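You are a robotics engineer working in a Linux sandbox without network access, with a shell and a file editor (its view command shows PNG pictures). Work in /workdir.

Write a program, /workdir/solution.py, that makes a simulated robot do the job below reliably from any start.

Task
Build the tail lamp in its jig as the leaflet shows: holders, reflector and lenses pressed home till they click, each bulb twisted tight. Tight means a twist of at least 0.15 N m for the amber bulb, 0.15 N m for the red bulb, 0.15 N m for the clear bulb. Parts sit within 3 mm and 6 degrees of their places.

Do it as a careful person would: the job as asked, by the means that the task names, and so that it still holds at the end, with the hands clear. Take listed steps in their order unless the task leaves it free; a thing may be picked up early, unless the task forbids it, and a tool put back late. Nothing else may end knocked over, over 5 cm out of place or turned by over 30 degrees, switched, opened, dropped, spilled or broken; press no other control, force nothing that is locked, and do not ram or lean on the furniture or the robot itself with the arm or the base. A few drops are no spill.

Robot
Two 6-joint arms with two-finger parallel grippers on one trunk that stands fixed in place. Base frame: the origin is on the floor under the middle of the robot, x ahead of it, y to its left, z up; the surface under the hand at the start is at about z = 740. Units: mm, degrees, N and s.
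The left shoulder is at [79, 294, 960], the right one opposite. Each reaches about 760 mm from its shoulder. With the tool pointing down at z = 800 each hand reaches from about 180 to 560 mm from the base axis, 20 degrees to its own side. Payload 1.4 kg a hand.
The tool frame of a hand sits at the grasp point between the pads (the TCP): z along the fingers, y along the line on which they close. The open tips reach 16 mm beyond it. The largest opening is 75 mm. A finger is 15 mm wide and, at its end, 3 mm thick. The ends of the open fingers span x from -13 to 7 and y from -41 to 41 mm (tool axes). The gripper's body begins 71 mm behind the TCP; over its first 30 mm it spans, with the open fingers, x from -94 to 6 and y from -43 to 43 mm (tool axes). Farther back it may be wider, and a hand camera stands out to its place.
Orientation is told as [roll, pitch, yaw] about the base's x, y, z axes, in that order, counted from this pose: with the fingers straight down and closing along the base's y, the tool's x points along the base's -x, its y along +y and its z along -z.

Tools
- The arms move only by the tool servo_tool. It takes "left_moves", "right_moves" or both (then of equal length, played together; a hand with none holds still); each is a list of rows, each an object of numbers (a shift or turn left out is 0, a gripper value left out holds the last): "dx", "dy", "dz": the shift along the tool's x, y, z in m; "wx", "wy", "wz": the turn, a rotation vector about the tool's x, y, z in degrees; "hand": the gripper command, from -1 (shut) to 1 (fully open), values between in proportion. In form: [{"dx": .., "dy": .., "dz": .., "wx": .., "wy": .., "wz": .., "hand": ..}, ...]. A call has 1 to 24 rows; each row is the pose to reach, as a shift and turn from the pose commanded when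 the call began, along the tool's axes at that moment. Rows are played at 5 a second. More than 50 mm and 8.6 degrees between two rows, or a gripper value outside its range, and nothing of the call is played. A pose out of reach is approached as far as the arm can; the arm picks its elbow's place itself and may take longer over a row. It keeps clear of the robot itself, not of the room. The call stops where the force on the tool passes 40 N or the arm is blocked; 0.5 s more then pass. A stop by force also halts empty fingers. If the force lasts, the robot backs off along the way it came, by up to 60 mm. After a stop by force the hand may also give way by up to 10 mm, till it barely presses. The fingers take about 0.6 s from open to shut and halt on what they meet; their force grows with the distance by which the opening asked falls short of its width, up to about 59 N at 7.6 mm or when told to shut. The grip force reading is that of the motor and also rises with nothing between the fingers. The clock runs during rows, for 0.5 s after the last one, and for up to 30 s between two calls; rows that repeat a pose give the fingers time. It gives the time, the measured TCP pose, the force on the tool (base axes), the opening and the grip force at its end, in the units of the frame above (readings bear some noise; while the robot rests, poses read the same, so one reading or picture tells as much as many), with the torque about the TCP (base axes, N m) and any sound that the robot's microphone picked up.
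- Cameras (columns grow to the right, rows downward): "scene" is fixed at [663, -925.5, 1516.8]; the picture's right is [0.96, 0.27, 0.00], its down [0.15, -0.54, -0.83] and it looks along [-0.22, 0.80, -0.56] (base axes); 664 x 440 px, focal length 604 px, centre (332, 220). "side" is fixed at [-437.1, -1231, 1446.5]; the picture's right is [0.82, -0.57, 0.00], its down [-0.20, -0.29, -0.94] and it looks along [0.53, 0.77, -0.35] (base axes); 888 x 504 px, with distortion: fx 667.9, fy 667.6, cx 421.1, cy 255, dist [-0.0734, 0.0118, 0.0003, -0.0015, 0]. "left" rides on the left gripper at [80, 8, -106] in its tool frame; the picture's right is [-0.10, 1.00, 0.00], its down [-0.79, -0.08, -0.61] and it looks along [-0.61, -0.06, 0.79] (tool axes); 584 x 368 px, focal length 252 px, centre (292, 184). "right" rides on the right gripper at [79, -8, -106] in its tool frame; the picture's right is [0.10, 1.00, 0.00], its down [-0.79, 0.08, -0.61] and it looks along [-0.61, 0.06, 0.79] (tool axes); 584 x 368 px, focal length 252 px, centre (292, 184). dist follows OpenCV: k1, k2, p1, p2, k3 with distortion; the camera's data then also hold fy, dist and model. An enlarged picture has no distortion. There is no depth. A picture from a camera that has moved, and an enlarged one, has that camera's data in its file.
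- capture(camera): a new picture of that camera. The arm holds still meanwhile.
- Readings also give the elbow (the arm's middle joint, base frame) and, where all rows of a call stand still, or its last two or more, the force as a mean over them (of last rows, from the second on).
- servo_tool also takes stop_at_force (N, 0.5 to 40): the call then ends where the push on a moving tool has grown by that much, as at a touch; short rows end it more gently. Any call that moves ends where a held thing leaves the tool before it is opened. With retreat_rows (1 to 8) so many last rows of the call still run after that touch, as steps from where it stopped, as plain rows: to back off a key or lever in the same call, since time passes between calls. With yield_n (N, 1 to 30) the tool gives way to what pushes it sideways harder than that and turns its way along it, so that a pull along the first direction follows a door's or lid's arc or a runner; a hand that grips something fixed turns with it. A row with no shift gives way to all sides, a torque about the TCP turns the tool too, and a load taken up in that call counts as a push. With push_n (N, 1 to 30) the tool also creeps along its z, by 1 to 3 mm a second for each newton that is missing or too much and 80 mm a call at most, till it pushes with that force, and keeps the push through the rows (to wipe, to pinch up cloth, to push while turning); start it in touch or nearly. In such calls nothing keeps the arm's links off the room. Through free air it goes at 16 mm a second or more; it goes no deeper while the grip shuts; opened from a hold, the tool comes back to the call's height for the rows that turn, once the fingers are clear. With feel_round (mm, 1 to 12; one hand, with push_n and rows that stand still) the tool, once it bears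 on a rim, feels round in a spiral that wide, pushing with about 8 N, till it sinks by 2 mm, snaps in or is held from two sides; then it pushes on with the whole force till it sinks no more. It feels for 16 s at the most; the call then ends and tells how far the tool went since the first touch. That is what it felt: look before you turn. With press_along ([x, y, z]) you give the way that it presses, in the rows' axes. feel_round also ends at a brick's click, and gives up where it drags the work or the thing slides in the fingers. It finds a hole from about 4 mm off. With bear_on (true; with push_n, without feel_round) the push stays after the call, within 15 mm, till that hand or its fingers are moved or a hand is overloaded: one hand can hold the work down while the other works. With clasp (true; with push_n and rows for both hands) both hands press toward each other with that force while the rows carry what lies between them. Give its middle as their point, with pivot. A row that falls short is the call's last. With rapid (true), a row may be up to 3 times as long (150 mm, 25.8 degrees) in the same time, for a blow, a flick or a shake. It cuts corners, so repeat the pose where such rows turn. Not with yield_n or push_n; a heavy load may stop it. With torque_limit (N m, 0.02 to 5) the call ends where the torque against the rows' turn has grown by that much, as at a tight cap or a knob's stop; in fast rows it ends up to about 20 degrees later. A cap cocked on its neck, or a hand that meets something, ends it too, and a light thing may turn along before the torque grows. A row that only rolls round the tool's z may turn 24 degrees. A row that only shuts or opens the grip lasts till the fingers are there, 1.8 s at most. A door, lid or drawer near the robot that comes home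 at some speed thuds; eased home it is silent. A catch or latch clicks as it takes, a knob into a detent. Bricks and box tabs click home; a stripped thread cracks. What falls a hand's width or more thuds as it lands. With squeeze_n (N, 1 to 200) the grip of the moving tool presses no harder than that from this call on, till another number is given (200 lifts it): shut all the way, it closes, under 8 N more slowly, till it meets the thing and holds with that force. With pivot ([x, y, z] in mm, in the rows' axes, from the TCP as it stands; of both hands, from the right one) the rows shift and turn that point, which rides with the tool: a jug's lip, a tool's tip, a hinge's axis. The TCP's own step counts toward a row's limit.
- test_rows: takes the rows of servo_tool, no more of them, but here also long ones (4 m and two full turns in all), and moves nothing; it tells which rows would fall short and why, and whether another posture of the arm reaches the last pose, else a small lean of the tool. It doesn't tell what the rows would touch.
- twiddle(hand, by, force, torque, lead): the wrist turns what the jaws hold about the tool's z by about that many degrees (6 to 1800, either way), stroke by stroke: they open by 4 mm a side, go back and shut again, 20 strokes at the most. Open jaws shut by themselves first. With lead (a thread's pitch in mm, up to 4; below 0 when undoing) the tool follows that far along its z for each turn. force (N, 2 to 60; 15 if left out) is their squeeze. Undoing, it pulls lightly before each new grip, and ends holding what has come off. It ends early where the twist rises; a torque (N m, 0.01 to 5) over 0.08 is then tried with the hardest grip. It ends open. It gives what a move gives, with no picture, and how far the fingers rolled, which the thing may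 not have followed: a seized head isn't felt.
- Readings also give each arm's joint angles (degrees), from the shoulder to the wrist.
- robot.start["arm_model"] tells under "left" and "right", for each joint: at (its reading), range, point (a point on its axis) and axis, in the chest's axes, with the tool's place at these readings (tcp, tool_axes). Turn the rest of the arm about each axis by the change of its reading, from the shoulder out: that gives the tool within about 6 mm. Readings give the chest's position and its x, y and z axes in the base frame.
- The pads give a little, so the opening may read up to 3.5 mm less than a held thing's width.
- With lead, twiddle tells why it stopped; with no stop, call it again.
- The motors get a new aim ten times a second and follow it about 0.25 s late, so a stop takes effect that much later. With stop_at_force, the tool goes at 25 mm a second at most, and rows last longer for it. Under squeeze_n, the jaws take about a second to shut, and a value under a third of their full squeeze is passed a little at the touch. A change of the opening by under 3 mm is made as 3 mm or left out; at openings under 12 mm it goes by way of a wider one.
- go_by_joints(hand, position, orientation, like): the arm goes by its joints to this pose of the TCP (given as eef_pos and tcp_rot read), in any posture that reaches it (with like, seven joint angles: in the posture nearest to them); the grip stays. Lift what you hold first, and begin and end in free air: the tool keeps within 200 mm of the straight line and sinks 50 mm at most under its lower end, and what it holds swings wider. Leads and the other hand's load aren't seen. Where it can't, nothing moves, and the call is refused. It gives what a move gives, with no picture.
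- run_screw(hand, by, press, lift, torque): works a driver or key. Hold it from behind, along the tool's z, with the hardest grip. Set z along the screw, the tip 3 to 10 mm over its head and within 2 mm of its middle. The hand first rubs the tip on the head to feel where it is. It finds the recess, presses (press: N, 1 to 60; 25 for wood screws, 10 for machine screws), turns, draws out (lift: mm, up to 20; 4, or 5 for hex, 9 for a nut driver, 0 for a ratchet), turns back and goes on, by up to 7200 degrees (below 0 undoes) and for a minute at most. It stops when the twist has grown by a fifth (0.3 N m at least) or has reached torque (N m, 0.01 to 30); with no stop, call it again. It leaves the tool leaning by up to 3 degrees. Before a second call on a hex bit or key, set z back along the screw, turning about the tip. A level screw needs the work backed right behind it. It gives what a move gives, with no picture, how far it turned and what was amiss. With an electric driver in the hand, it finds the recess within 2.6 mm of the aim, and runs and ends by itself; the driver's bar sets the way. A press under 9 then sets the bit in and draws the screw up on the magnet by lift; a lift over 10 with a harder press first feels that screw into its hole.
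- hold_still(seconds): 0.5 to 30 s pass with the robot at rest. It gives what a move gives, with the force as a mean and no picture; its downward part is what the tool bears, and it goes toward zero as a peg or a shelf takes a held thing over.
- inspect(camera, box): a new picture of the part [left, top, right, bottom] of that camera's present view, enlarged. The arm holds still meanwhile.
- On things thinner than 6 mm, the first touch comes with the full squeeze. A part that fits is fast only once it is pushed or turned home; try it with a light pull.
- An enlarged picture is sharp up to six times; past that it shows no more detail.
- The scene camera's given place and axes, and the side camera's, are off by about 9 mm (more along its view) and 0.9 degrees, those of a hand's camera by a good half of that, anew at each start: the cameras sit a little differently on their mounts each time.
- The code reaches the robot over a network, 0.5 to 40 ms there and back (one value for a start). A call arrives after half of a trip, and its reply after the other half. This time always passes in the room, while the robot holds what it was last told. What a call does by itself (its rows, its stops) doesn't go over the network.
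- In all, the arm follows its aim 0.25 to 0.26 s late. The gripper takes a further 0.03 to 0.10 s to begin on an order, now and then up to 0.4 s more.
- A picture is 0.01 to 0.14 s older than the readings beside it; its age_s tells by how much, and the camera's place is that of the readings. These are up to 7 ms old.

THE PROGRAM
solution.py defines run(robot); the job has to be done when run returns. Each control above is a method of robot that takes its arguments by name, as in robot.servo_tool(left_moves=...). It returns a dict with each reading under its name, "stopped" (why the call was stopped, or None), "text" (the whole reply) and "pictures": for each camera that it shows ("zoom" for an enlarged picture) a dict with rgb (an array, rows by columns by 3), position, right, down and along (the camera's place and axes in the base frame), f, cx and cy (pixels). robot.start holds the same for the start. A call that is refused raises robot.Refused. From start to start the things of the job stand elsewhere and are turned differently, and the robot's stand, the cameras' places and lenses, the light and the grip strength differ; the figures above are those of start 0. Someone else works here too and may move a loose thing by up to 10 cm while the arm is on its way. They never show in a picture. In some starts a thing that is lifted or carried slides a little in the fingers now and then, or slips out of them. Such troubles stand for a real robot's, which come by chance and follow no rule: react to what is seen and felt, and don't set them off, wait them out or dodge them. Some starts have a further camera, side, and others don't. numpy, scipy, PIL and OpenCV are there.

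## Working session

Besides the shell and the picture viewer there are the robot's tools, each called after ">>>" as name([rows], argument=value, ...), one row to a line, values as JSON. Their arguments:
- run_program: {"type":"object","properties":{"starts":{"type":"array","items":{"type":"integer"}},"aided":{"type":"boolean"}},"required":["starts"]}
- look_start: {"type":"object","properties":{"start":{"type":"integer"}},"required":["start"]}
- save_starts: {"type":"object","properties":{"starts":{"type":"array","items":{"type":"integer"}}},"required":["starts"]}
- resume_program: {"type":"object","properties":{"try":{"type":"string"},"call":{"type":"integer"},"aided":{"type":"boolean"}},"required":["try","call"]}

Start 0 reads:
clock: 0.0
left_eef_pos: [338.0, 208.4, 959.6]
left_tcp_rot: [0.3, -0.5, -0.5]
left_wrist_force: [-0.2, 0.0, -0.6]
left_moment: [-0.03, 0.0, -0.02]
left_width: 75.0
left_grip_force: 0.0
left_joint angles: [16.2, 13.5, 0.0, 94.1, 72.1, 90.5, 15.7]
left_elbow: [138.1, 277.0, 1217.0]
right_eef_pos: [323.0, -91.1, 959.8]
right_tcp_rot: [0.2, -0.5, 0.6]
right_wrist_force: [-0.5, 0.3, 0.3]
right_moment: [-0.02, 0.0, 0.01]
right_width: 75.0
right_grip_force: 0.1
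right_joint angles: [34.3, 21.6, 0.0, 83.3, 74.6, 90.1, 33.8]
right_elbow: [157.1, -233.9, 1206.2]
chest position: [-0.1, 0.1, 959.9]
chest axes: [[1.0, 0.0004, 0.0], [-0.0004, 1.0, 0.0], [0.0, 0.0, 1.0]]
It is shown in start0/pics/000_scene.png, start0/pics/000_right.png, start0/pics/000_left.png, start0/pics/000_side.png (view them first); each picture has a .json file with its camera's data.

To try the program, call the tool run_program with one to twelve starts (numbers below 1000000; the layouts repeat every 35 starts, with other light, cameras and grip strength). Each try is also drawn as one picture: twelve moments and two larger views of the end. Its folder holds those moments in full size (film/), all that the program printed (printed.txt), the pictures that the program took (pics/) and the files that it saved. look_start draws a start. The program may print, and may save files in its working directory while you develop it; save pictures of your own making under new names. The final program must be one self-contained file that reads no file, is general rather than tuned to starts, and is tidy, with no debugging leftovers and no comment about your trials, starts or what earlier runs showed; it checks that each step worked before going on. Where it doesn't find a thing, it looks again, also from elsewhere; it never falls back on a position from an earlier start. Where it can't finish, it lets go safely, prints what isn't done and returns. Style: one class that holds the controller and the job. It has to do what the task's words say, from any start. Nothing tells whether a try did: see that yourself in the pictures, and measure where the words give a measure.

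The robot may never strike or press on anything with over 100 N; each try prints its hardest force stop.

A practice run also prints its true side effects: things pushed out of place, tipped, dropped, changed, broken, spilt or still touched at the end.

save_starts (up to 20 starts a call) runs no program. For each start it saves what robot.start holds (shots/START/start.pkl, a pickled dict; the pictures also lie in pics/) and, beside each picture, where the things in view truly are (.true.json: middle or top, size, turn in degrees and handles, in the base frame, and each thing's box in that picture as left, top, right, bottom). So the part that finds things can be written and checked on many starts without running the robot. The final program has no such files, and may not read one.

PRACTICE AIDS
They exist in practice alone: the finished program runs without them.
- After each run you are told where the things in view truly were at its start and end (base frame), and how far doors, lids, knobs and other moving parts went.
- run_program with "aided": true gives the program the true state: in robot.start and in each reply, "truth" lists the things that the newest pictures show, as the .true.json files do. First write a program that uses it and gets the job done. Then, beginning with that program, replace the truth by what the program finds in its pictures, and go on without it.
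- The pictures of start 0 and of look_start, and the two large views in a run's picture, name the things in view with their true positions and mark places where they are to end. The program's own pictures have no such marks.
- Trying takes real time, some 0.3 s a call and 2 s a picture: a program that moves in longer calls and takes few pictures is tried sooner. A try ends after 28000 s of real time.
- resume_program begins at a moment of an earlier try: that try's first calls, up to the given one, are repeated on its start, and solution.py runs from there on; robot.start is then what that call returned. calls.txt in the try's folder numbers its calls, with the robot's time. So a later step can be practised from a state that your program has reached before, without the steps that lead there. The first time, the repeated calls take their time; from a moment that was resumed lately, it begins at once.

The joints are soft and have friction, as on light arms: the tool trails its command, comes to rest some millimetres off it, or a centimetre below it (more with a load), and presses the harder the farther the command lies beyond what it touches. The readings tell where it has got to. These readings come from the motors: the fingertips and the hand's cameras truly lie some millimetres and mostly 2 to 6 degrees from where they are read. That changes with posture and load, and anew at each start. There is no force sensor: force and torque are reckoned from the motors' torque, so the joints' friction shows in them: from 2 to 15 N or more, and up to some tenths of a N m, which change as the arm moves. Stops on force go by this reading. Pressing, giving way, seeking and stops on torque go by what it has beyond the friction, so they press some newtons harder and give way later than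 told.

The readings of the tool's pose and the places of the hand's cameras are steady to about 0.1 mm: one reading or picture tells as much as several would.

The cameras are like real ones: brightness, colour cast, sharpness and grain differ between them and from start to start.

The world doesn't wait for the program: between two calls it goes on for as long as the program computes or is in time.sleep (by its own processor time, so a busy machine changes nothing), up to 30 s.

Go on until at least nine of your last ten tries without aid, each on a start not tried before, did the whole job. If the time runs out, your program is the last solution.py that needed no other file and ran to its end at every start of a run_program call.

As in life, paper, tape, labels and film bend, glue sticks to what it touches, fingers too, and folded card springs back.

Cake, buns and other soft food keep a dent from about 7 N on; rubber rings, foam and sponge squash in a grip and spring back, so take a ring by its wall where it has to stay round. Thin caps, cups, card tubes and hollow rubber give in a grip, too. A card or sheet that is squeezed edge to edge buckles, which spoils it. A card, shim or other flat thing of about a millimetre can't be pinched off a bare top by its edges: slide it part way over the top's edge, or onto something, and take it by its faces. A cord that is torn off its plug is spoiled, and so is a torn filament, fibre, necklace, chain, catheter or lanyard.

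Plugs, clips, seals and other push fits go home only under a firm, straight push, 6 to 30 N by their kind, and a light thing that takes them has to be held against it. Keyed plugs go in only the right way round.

```bash
cd /workdir; ls -laR . | head -50; nproc; free -g; python3 -V; python3 -c "import cv2, scipy, numpy; print(cv2.__version__, scipy.__version__, numpy.__version__)"; pip list 2>/dev/null
```

```text
.:
total 16
drwxr-xr-x  4 agent agent 4096 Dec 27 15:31 .
drwxr-xr-x 22 root  root  4096 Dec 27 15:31 ..
drwxr-xr-x  2 agent agent 4096 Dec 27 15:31 pics
drwxr-xr-x  3 agent agent 4096 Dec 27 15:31 start0

./pics:
total 8
drwxr-xr-x 2 agent agent 4096 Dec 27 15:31 .
drwxr-xr-x 4 agent agent 4096 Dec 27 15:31 ..

./start0:
total 12
drwxr-xr-x 3 agent agent 4096 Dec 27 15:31 .
drwxr-xr-x 4 agent agent 4096 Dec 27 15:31 ..
drwxr-xr-x 2 agent agent 4096 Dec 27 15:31 pics

./start0/pics:
total 1708
drwxr-xr-x 2 agent agent   4096 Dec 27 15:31 .
drwxr-xr-x 3 agent agent   4096 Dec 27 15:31 ..
-rw-r--r-- 1 agent agent    197 Jan  1  1970 000_left.json
-rw-r--r-- 1 agent agent 334784 Jan  1  1970 000_left.png
-rw-r--r-- 1 agent agent    195 Jan  1  1970 000_right.json
-rw-r--r-- 1 agent agent 339650 Jan  1  1970 000_right.png
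-rw-r--r-- 1 agent agent    196 Jan  1  1970 000_scene.json
-rw-r--r-- 1 agent agent 452293 Jan  1  1970 000_scene.png
-rw-r--r-- 1 agent agent    278 Jan  1  1970 000_side.json
-rw-r--r-- 1 agent agent 592631 Jan  1  1970 000_side.png
2
               total        used        free      shared  buff/cache   available
Mem:               3           0           3           0           0           3
Swap:              0           0           0
Python 3.13.15
4.12.0 1.16.1 2.3.5
```

View /workdir/start0/pics/000_scene.png

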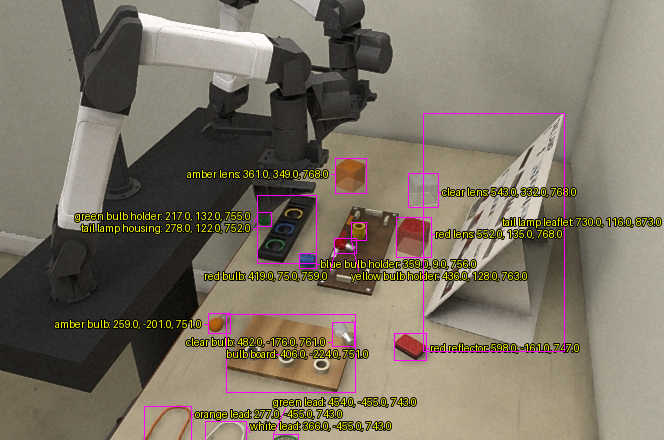

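View /workdir/start0/pics/000_right.png

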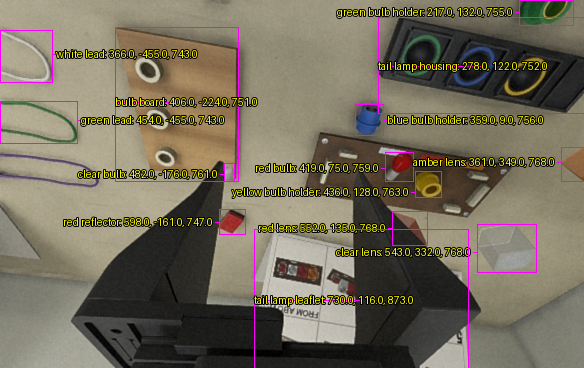

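View /workdir/start0/pics/000_left.png

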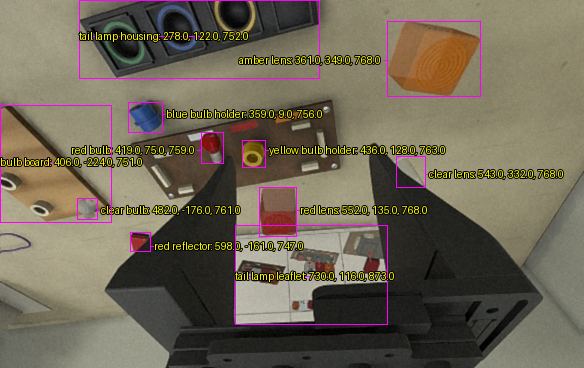

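View /workdir/start0/pics/000_side.png

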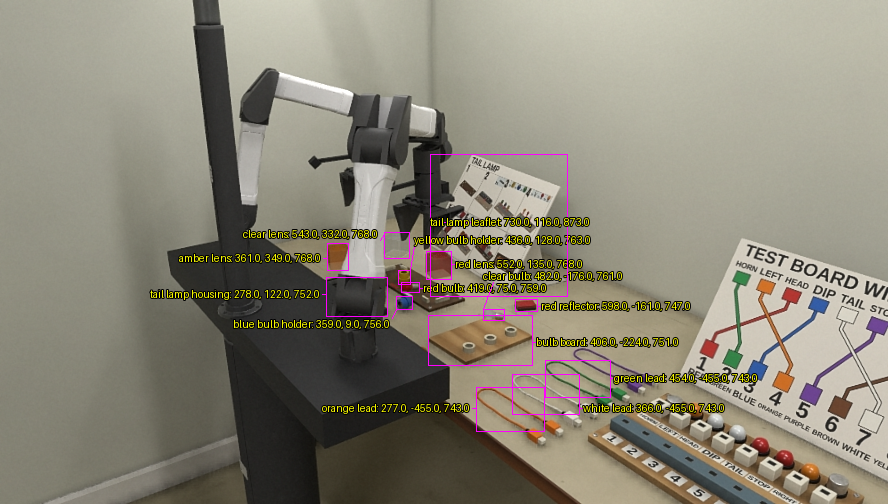

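>>> save_starts(starts=[0,1,2,3,4,5,6,7,8,9,10,11,12,13,14,15,16,17,18,19])

```text
shots/0: start.pkl, pics/000_scene.true.json, pics/000_right.true.json, pics/000_left.true.json, pics/000_side.true.json
shots/1: start.pkl, pics/000_scene.true.json, pics/000_right.true.json, pics/000_left.true.json, pics/000_side.true.json
shots/2: start.pkl, pics/000_scene.true.json, pics/000_right.true.json, pics/000_left.true.json, pics/000_side.true.json
shots/3: start.pkl, pics/000_scene.true.json, pics/000_right.true.json, pics/000_left.true.json, pics/000_side.true.json
shots/4: start.pkl, pics/000_scene.true.json, pics/000_right.true.json, pics/000_left.true.json, pics/000_side.true.json
shots/5: start.pkl, pics/000_scene.true.json, pics/000_right.true.json, pics/000_left.true.json, pics/000_side.true.json
shots/6: start.pkl, pics/000_scene.true.json, pics/000_right.true.json, pics/000_left.true.json, pics/000_side.true.json
shots/7: start.pkl, pics/000_scene.true.json, pics/000_right.true.json, pics/000_left.true.json, pics/000_side.true.json
shots/8: start.pkl, pics/000_scene.true.json, pics/000_right.true.json, pics/000_left.true.json, pics/000_side.true.json
shots/9: start.pkl, pics/000_scene.true.json, pics/000_right.true.json, pics/000_left.true.json, pics/000_side.true.json
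shots/10: start.pkl, pics/000_scene.true.json, pics/000_right.true.json, pics/000_left.true.json, pics/000_side.true.json
shots/11: start.pkl, pics/000_scene.true.json, pics/000_right.true.json, pics/000_left.true.json, pics/000_side.true.json
shots/12: start.pkl, pics/000_scene.true.json, pics/000_right.true.json, pics/000_left.true.json, pics/000_side.true.json
shots/13: start.pkl, pics/000_scene.true.json, pics/000_right.true.json, pics/000_left.true.json, pics/000_side.true.json
shots/14: start.pkl, pics/000_scene.true.json, pics/000_right.true.json, pics/000_left.true.json, pics/000_side.true.json
shots/15: start.pkl, pics/000_scene.true.json, pics/000_right.true.json, pics/000_left.true.json, pics/000_side.true.json
shots/16: start.pkl, pics/000_scene.true.json, pics/000_right.true.json, pics/000_left.true.json, pics/000_side.true.json
shots/17: start.pkl, pics/000_scene.true.json, pics/000_right.true.json, pics/000_left.true.json, pics/000_side.true.json
shots/18: start.pkl, pics/000_scene.true.json, pics/000_right.true.json, pics/000_left.true.json, pics/000_side.true.json
shots/19: start.pkl, pics/000_scene.true.json, pics/000_right.true.json, pics/000_left.true.json, pics/000_side.true.json
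```

```bash
cd /workdir; cat start0/pics/*.json; ls -R shots | head -40
```

```text
{"position": [257.1, 216.5, 1065.7], "right": [0.1042, 0.9945, 0.0084], "down": [0.7811, -0.0871, 0.6183], "along": [0.6156, -0.0579, -0.7859], "f": 252.0, "cx": 292.0, "cy": 184.0, "age_s": 0.032}{"position": [242.8, -100.2, 1066.6], "right": [-0.1083, 0.9941, 0.0038], "down": [0.7809, 0.0827, 0.6191], "along": [0.6152, 0.07, -0.7853], "f": 252.0, "cx": 292.0, "cy": 184.0, "age_s": 0.048}{"position": [663.0, -925.5, 1516.8], "right": [0.9627, 0.2705, 0.0], "down": [0.1518, -0.5402, -0.8277], "along": [-0.2239, 0.7969, -0.5611], "f": 604.4, "cx": 332.0, "cy": 220.0, "age_s": 0.099}{"position": [-437.1, -1231.0, 1446.5], "right": [0.8219, -0.5697, 0.0], "down": [-0.2015, -0.2907, -0.9354], "along": [0.5329, 0.7687, -0.3537], "f": 667.9, "cx": 421.1, "cy": 255.0, "fy": 667.6, "dist": [-0.0734, 0.0118, 0.0003, -0.0015, 0], "model": "radial", "age_s": 0.079}shots:
0
1
10
11
12
13
14
15
16
17
18
19
2
3
4
5
6
7
8
9

shots/0:
pics
start.pkl

shots/0/pics:
000_left.json
000_left.png
000_left.true.json
000_right.json
000_right.png
000_right.true.json
000_scene.json
000_scene.png
000_scene.true.json
000_side.json
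000_side.png
000_side.true.json
```

>>> save_starts(starts=[20,21,22,23,24,25,26,27,28,29,30,31,32,33,34])

```text
shots/20: start.pkl, pics/000_scene.true.json, pics/000_right.true.json, pics/000_left.true.json, pics/000_side.true.json
shots/21: start.pkl, pics/000_scene.true.json, pics/000_right.true.json, pics/000_left.true.json, pics/000_side.true.json
shots/22: start.pkl, pics/000_scene.true.json, pics/000_right.true.json, pics/000_left.true.json, pics/000_side.true.json
shots/23: start.pkl, pics/000_scene.true.json, pics/000_right.true.json, pics/000_left.true.json, pics/000_side.true.json
shots/24: start.pkl, pics/000_scene.true.json, pics/000_right.true.json, pics/000_left.true.json, pics/000_side.true.json
shots/25: start.pkl, pics/000_scene.true.json, pics/000_right.true.json, pics/000_left.true.json, pics/000_side.true.json
shots/26: start.pkl, pics/000_scene.true.json, pics/000_right.true.json, pics/000_left.true.json, pics/000_side.true.json
shots/27: start.pkl, pics/000_scene.true.json, pics/000_right.true.json, pics/000_left.true.json, pics/000_side.true.json
shots/28: start.pkl, pics/000_scene.true.json, pics/000_right.true.json, pics/000_left.true.json, pics/000_side.true.json
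shots/29: start.pkl, pics/000_scene.true.json, pics/000_right.true.json, pics/000_left.true.json, pics/000_side.true.json
shots/30: start.pkl, pics/000_scene.true.json, pics/000_right.true.json, pics/000_left.true.json, pics/000_side.true.json
shots/31: start.pkl, pics/000_scene.true.json, pics/000_right.true.json, pics/000_left.true.json, pics/000_side.true.json
shots/32: start.pkl, pics/000_scene.true.json, pics/000_right.true.json, pics/000_left.true.json, pics/000_side.true.json
shots/33: start.pkl, pics/000_scene.true.json, pics/000_right.true.json, pics/000_left.true.json, pics/000_side.true.json
shots/34: start.pkl, pics/000_scene.true.json, pics/000_right.true.json, pics/000_left.true.json, pics/000_side.true.json
```

```bash
cd /workdir; cat shots/0/pics/000_scene.true.json; echo; cat shots/0/pics/000_left.true.json; echo; python3 -c "
import pickle
s=pickle.load(open('shots/0/start.pkl','rb'))
for k,v in s.items():
    if k=='pictures':
        for c,p in v.items(): print(c,{a:(b if a!='rgb' else b.shape) for a,b in p.items()})
    else: print(k,repr(v))
"
```

```text
{"time_s": 0.0, "things": [{"name": "tail lamp housing", "centre": [278.0, 122.0, 752.0], "size": [236.0, 58.0, 24.0], "yaw": 90.0, "tilt": 0, "foot_top_z": [740.0, 764.0], "box": [257, 195, 316, 263]}, {"name": "green bulb holder", "centre": [217.0, 132.0, 755.0], "size": [32.0, 32.0, 30.0], "yaw": 96.0, "tilt": 0, "foot_top_z": [740.0, 770.0], "box": [257, 212, 271, 226]}, {"name": "blue bulb holder", "centre": [359.0, 9.0, 756.0], "size": [32.0, 32.0, 30.0], "yaw": 94.0, "tilt": 90, "foot_top_z": [734.0, 778.0], "box": [299, 253, 316, 268]}, {"name": "yellow bulb holder", "centre": [436.0, 128.0, 763.0], "size": [32.0, 32.0, 30.0], "yaw": -170.0, "tilt": 0, "foot_top_z": [748.0, 778.0], "box":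 [351, 222, 366, 240]}, {"name": "amber bulb", "centre": [259.0, -201.0, 751.0], "size": [26.0, 26.0, 47.0], "yaw": 123.0, "tilt": 81, "foot_top_z": [732.0, 769.0], "box": [208, 313, 230, 333]}, {"name": "red bulb", "centre": [419.0, 75.0, 759.0], "size": [26.0, 26.0, 47.0], "yaw": 36.0, "tilt": 81, "foot_top_z": [740.0, 777.0], "box": [334, 238, 356, 253]}, {"name": "clear bulb", "centre": [482.0, -176.0, 761.0], "size": [26.0, 26.0, 47.0], "yaw": -83.0, "tilt": 81, "foot_top_z": [742.0, 779.0], "box": [332, 322, 354, 346]}, {"name": "red reflector", "centre": [598.0, -161.0, 747.0], "size": [30.0, 46.0, 14.0], "yaw": -116.0, "tilt": 0, "foot_top_z": [740.0, 754.0], "box": [394, 333, 426, 360]}, {"name": "amber lens", "centre": [361.0, 349.0, 768.0], "size": [56.0, 56.0, 57.0], "yaw": -20.0, "tilt": 0, "foot_top_z": [740.0, 797.0], "box": [335, 158, 366, 193]}, {"name": "red lens", "centre": [552.0, 135.0, 768.0], "size": [56.0, 56.0, 57.0], "yaw": 80.0, "tilt": 0, "foot_top_z": [740.0, 797.0], "box": [396, 217, 431, 257]}, {"name": "clear lens", "centre": [543.0, 332.0, 768.0], "size": [56.0, 56.0, 57.0], "yaw": -153.0, "tilt": 0, "foot_top_z": [740.0, 797.0], "box": [408, 173, 438, 207]}, {"name": "bulb board", "centre": [406.0, -224.0, 751.0], "size": [130.0, 190.0, 22.0], "yaw": -89.0, "tilt": 0, "foot_top_z": [740.0, 762.0], "box": [226, 314, 355, 392]}, {"name": "tail lamp leaflet", "centre": [730.0, 116.0, 873.0], "size": [420.0, 193.0, 265.0], "yaw": -97.0, "tilt": 0, "foot_top_z": [740.0, 1005.0], "box": [423, 113, 564, 351]}, {"name": "orange lead", "centre": [277.0, -455.0, 743.0], "corners": [[263.0, -388.0, 742.0], [256.0, -534.0, 747.0], [298.0, -534.0, 747.0], [292.0, -386.0, 742.0]], "top_z": 747.0, "box": [144, 406, 191, 440]}, {"name": "white lead", "centre":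 [366.0, -455.0, 743.0], "corners": [[344.0, -534.0, 747.0], [386.0, -534.0, 747.0], [387.0, -395.0, 742.0], [354.0, -391.0, 742.0]], "top_z": 747.0, "box": [205, 421, 246, 440]}, {"name": "green lead", "centre": [454.0, -455.0, 743.0], "corners": [[432.0, -534.0, 747.0], [474.0, -534.0, 747.0], [475.0, -395.0, 742.0], [442.0, -391.0, 742.0]], "top_z": 747.0, "box": [273, 434, 298, 440]}]}
{"time_s": 0.0, "things": [{"name": "tail lamp housing", "centre": [278.0, 122.0, 752.0], "size": [236.0, 58.0, 24.0], "yaw": 90.0, "tilt": 0, "foot_top_z": [740.0, 764.0], "box": [79, 0, 319, 78]}, {"name": "green bulb holder", "centre": [217.0, 132.0, 755.0], "size": [32.0, 32.0, 30.0], "yaw": 96.0, "tilt": 0, "foot_top_z": [740.0, 770.0]}, {"name": "blue bulb holder", "centre": [359.0, 9.0, 756.0], "size": [32.0, 32.0, 30.0], "yaw": 94.0, "tilt": 90, "foot_top_z": [734.0, 778.0], "box": [128, 102, 162, 132]}, {"name": "yellow bulb holder", "centre": [436.0, 128.0, 763.0], "size": [32.0, 32.0, 30.0], "yaw": -170.0, "tilt": 0, "foot_top_z": [748.0, 778.0], "box": [242, 140, 265, 167]}, {"name": "amber bulb", "centre": [259.0, -201.0, 751.0], "size": [26.0, 26.0, 47.0], "yaw": 123.0, "tilt": 81, "foot_top_z": [732.0, 769.0]}, {"name": "red bulb", "centre": [419.0, 75.0, 759.0], "size": [26.0, 26.0, 47.0], "yaw": 36.0, "tilt": 81, "foot_top_z": [740.0, 777.0], "box": [201, 132, 223, 163]}, {"name": "clear bulb", "centre": [482.0, -176.0, 761.0], "size": [26.0, 26.0, 47.0], "yaw": -83.0, "tilt": 81, "foot_top_z": [742.0, 779.0], "box": [77, 198, 97, 219]}, {"name": "red reflector", "centre": [598.0, -161.0, 747.0], "size": [30.0, 46.0, 14.0], "yaw": -116.0, "tilt": 0, "foot_top_z": [740.0, 754.0], "box": [130, 232, 150, 251]}, {"name": "amber lens", "centre": [361.0, 349.0, 768.0], "size":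 [56.0, 56.0, 57.0], "yaw": -20.0, "tilt": 0, "foot_top_z": [740.0, 797.0], "box": [387, 21, 480, 96]}, {"name": "red lens", "centre": [552.0, 135.0, 768.0], "size": [56.0, 56.0, 57.0], "yaw": 80.0, "tilt": 0, "foot_top_z": [740.0, 797.0], "box": [259, 187, 296, 236]}, {"name": "clear lens", "centre": [543.0, 332.0, 768.0], "size": [56.0, 56.0, 57.0], "yaw": -153.0, "tilt": 0, "foot_top_z": [740.0, 797.0], "box": [396, 156, 425, 187]}, {"name": "bulb board", "centre": [406.0, -224.0, 751.0], "size": [130.0, 190.0, 22.0], "yaw": -89.0, "tilt": 0, "foot_top_z": [740.0, 762.0], "box": [0, 105, 111, 222]}, {"name": "tail lamp leaflet", "centre": [730.0, 116.0, 873.0], "size": [420.0, 193.0, 265.0], "yaw": -97.0, "tilt": 0, "foot_top_z": [740.0, 1005.0], "box": [235, 225, 387, 324]}, {"name": "orange lead", "centre": [277.0, -455.0, 743.0], "corners": [[263.0, -388.0, 742.0], [256.0, -534.0, 747.0], [298.0, -534.0, 747.0], [292.0, -386.0, 742.0]], "top_z": 747.0}, {"name": "white lead", "centre": [366.0, -455.0, 743.0], "corners": [[344.0, -534.0, 747.0], [386.0, -534.0, 747.0], [387.0, -395.0, 742.0], [354.0, -391.0, 742.0]], "top_z": 747.0}, {"name": "green lead", "centre": [454.0, -455.0, 743.0], "corners": [[432.0, -534.0, 747.0], [474.0, -534.0, 747.0], [475.0, -395.0, 742.0], [442.0, -391.0, 742.0]], "top_z": 747.0}]}
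stopped None
text 'clock: 0.0\nleft_eef_pos: [338.0, 208.4, 959.6]\nleft_tcp_rot: [0.3, -0.5, -0.5]\nleft_wrist_force: [-0.2, 0.0, -0.6]\nleft_moment: [-0.03, 0.0, -0.02]\nleft_width: 75.0\nleft_grip_force: 0.0\nleft_joint angles: [16.2, 13.5, 0.0, 94.1, 72.1, 90.5, 15.7]\nleft_elbow: [138.1, 277.0, 1217.0]\nright_eef_pos: [323.0, -91.1, 959.8]\nright_tcp_rot: [0.2, -0.5, 0.6]\nright_wrist_force: [-0.5, 0.3, 0.3]\nright_moment: [-0.02, 0.0, 0.01]\nright_width: 75.0\nright_grip_force: 0.1\nright_joint angles: [34.3, 21.6, 0.0, 83.3, 74.6, 90.1, 33.8]\nright_elbow: [157.1, -233.9, 1206.2]\nchest position: [-0.1, 0.1, 959.9]\nchest axes: [[1.0, 0.0004, 0.0], [-0.0004, 1.0, 0.0], [0.0, 0.0, 1.0]]'
clock 0.0
left_eef_pos [338.0, 208.4, 959.6]
left_tcp_rot [0.3, -0.5, -0.5]
left_wrist_force [-0.2, 0.0, -0.6]
left_moment [-0.03, 0.0, -0.02]
left_width 75.0
left_grip_force 0.0
left_joint angles [16.2, 13.5, 0.0, 94.1, 72.1, 90.5, 15.7]
left_elbow [138.1, 277.0, 1217.0]
right_eef_pos [323.0, -91.1, 959.8]
right_tcp_rot [0.2, -0.5, 0.6]
right_wrist_force [-0.5, 0.3, 0.3]
right_moment [-0.02, 0.0, 0.01]
right_width 75.0
right_grip_force 0.1
right_joint angles [34.3, 21.6, 0.0, 83.3, 74.6, 90.1, 33.8]
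right_elbow [157.1, -233.9, 1206.2]
chest position [-0.1, 0.1, 959.9]
chest axes [[1.0, 0.0004, 0.0], [-0.0004, 1.0, 0.0], [0.0, 0.0, 1.0]]
scene {'position': array([ 663. , -925.5, 1516.8]), 'right': array([0.9627, 0.2705, 0.    ]), 'down': array([ 0.1518, -0.5402, -0.8277]), 'along': array([-0.2239,  0.7969, -0.5611]), 'f': 604.4, 'cx': 332.0, 'cy': 220.0, 'age_s': 0.099, 'rgb': (440, 664, 3)}
right {'position': array([ 242.8, -100.2, 1066.6]), 'right': array([-0.1083,  0.9941,  0.0038]), 'down': array([0.7809, 0.0827, 0.6191]), 'along': array([ 0.6152,  0.07  , -0.7853]), 'f': 252.0, 'cx': 292.0, 'cy': 184.0, 'age_s': 0.048, 'rgb': (368, 584, 3)}
left {'position': array([ 257.1,  216.5, 1065.7]), 'right': array([0.1042, 0.9945, 0.0084]), 'down': array([ 0.7811, -0.0871,  0.6183]), 'along': array([ 0.6156, -0.0579, -0.7859]), 'f': 252.0, 'cx': 292.0, 'cy': 184.0, 'age_s': 0.032, 'rgb': (368, 584, 3)}
side {'position': array([ -437.1, -1231. ,  1446.5]), 'right': array([ 0.8219, -0.5697,  0.    ]), 'down': array([-0.2015, -0.2907, -0.9354]), 'along': array([ 0.5329,  0.7687, -0.3537]), 'f': 667.9, 'cx': 421.1, 'cy': 255.0, 'fy': 667.6, 'dist': array([-0.0734,  0.0118,  0.0003, -0.0015,  0.    ]), 'model': 'radial', 'age_s': 0.079, 'rgb': (504, 888, 3)}
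arm_model {'left': {'at': [16.17, 13.46, 0.0, 94.05, 72.09, 90.46, 15.69], 'range': [[-148.0, 173.0], [-88.0, 118.0], [0.0, 0.0], [2.0, 175.0], [-88.0, 88.0], [2.0, 178.0], [-118.0, 118.0]], 'point': [[60.0, 300.0, -40.9], [79.2, 294.4, 0.0], [79.2, 294.4, 0.0], [138.2, 277.3, 256.7], [380.0, 207.2, 240.2], [418.4, 196.0, 166.5], [380.8, 207.3, 130.9]], 'axis': [[0.0, 0.0, -1.0], [0.2786, 0.9604, 0.0], [0.0, 0.0, 0.0], [0.2786, 0.9604, 0.0], [0.2786, 0.9604, 0.0], [0.9604, -0.2786, 0.007], [-0.0089, -0.0058, 0.9999]], 'slides': [False, False, False, False, False, False, False], 'tcp': [338.0, 208.4, -0.4], 'tool_axes': [[-0.9999, 0.0084, -0.0089], [0.0084, 0.9999, 0.0059], [0.0089, 0.0058, -0.9999]]}, 'right': {'at': [34.34, 21.57, 0.0, 83.28, 74.64, 90.13, 33.8], 'range': [[-148.0, 173.0], [-88.0, 118.0], [0.0, 0.0], [2.0, 175.0], [-88.0, 88.0], [2.0, 178.0], [-118.0, 118.0]], 'point': [[60.0, -300.0, -40.9], [76.5, -288.7, 0.0], [76.5, -288.7, 0.0], [156.7, -233.9, 245.5], [364.9, -91.7, 240.7], [398.0, -69.0, 167.0], [365.7, -91.2, 131.4]], 'axis': [[0.0, 0.0, 1.0], [-0.5641, 0.8257, 0.0], [0.0, 0.0, 0.0], [-0.5641, 0.8257, 0.0], [-0.5641, 0.8257, 0.0], [-0.8257, -0.5641, -0.0087], [0.0085, 0.003, -1.0]], 'slides': [False, False, False, False, False, False, False], 'tcp': [322.8, -91.2, 0.0], 'tool_axes': [[-0.9999, -0.0095, -0.0085], [-0.0095, 1.0, 0.0029], [0.0085, 0.003, -1.0]]}}
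```

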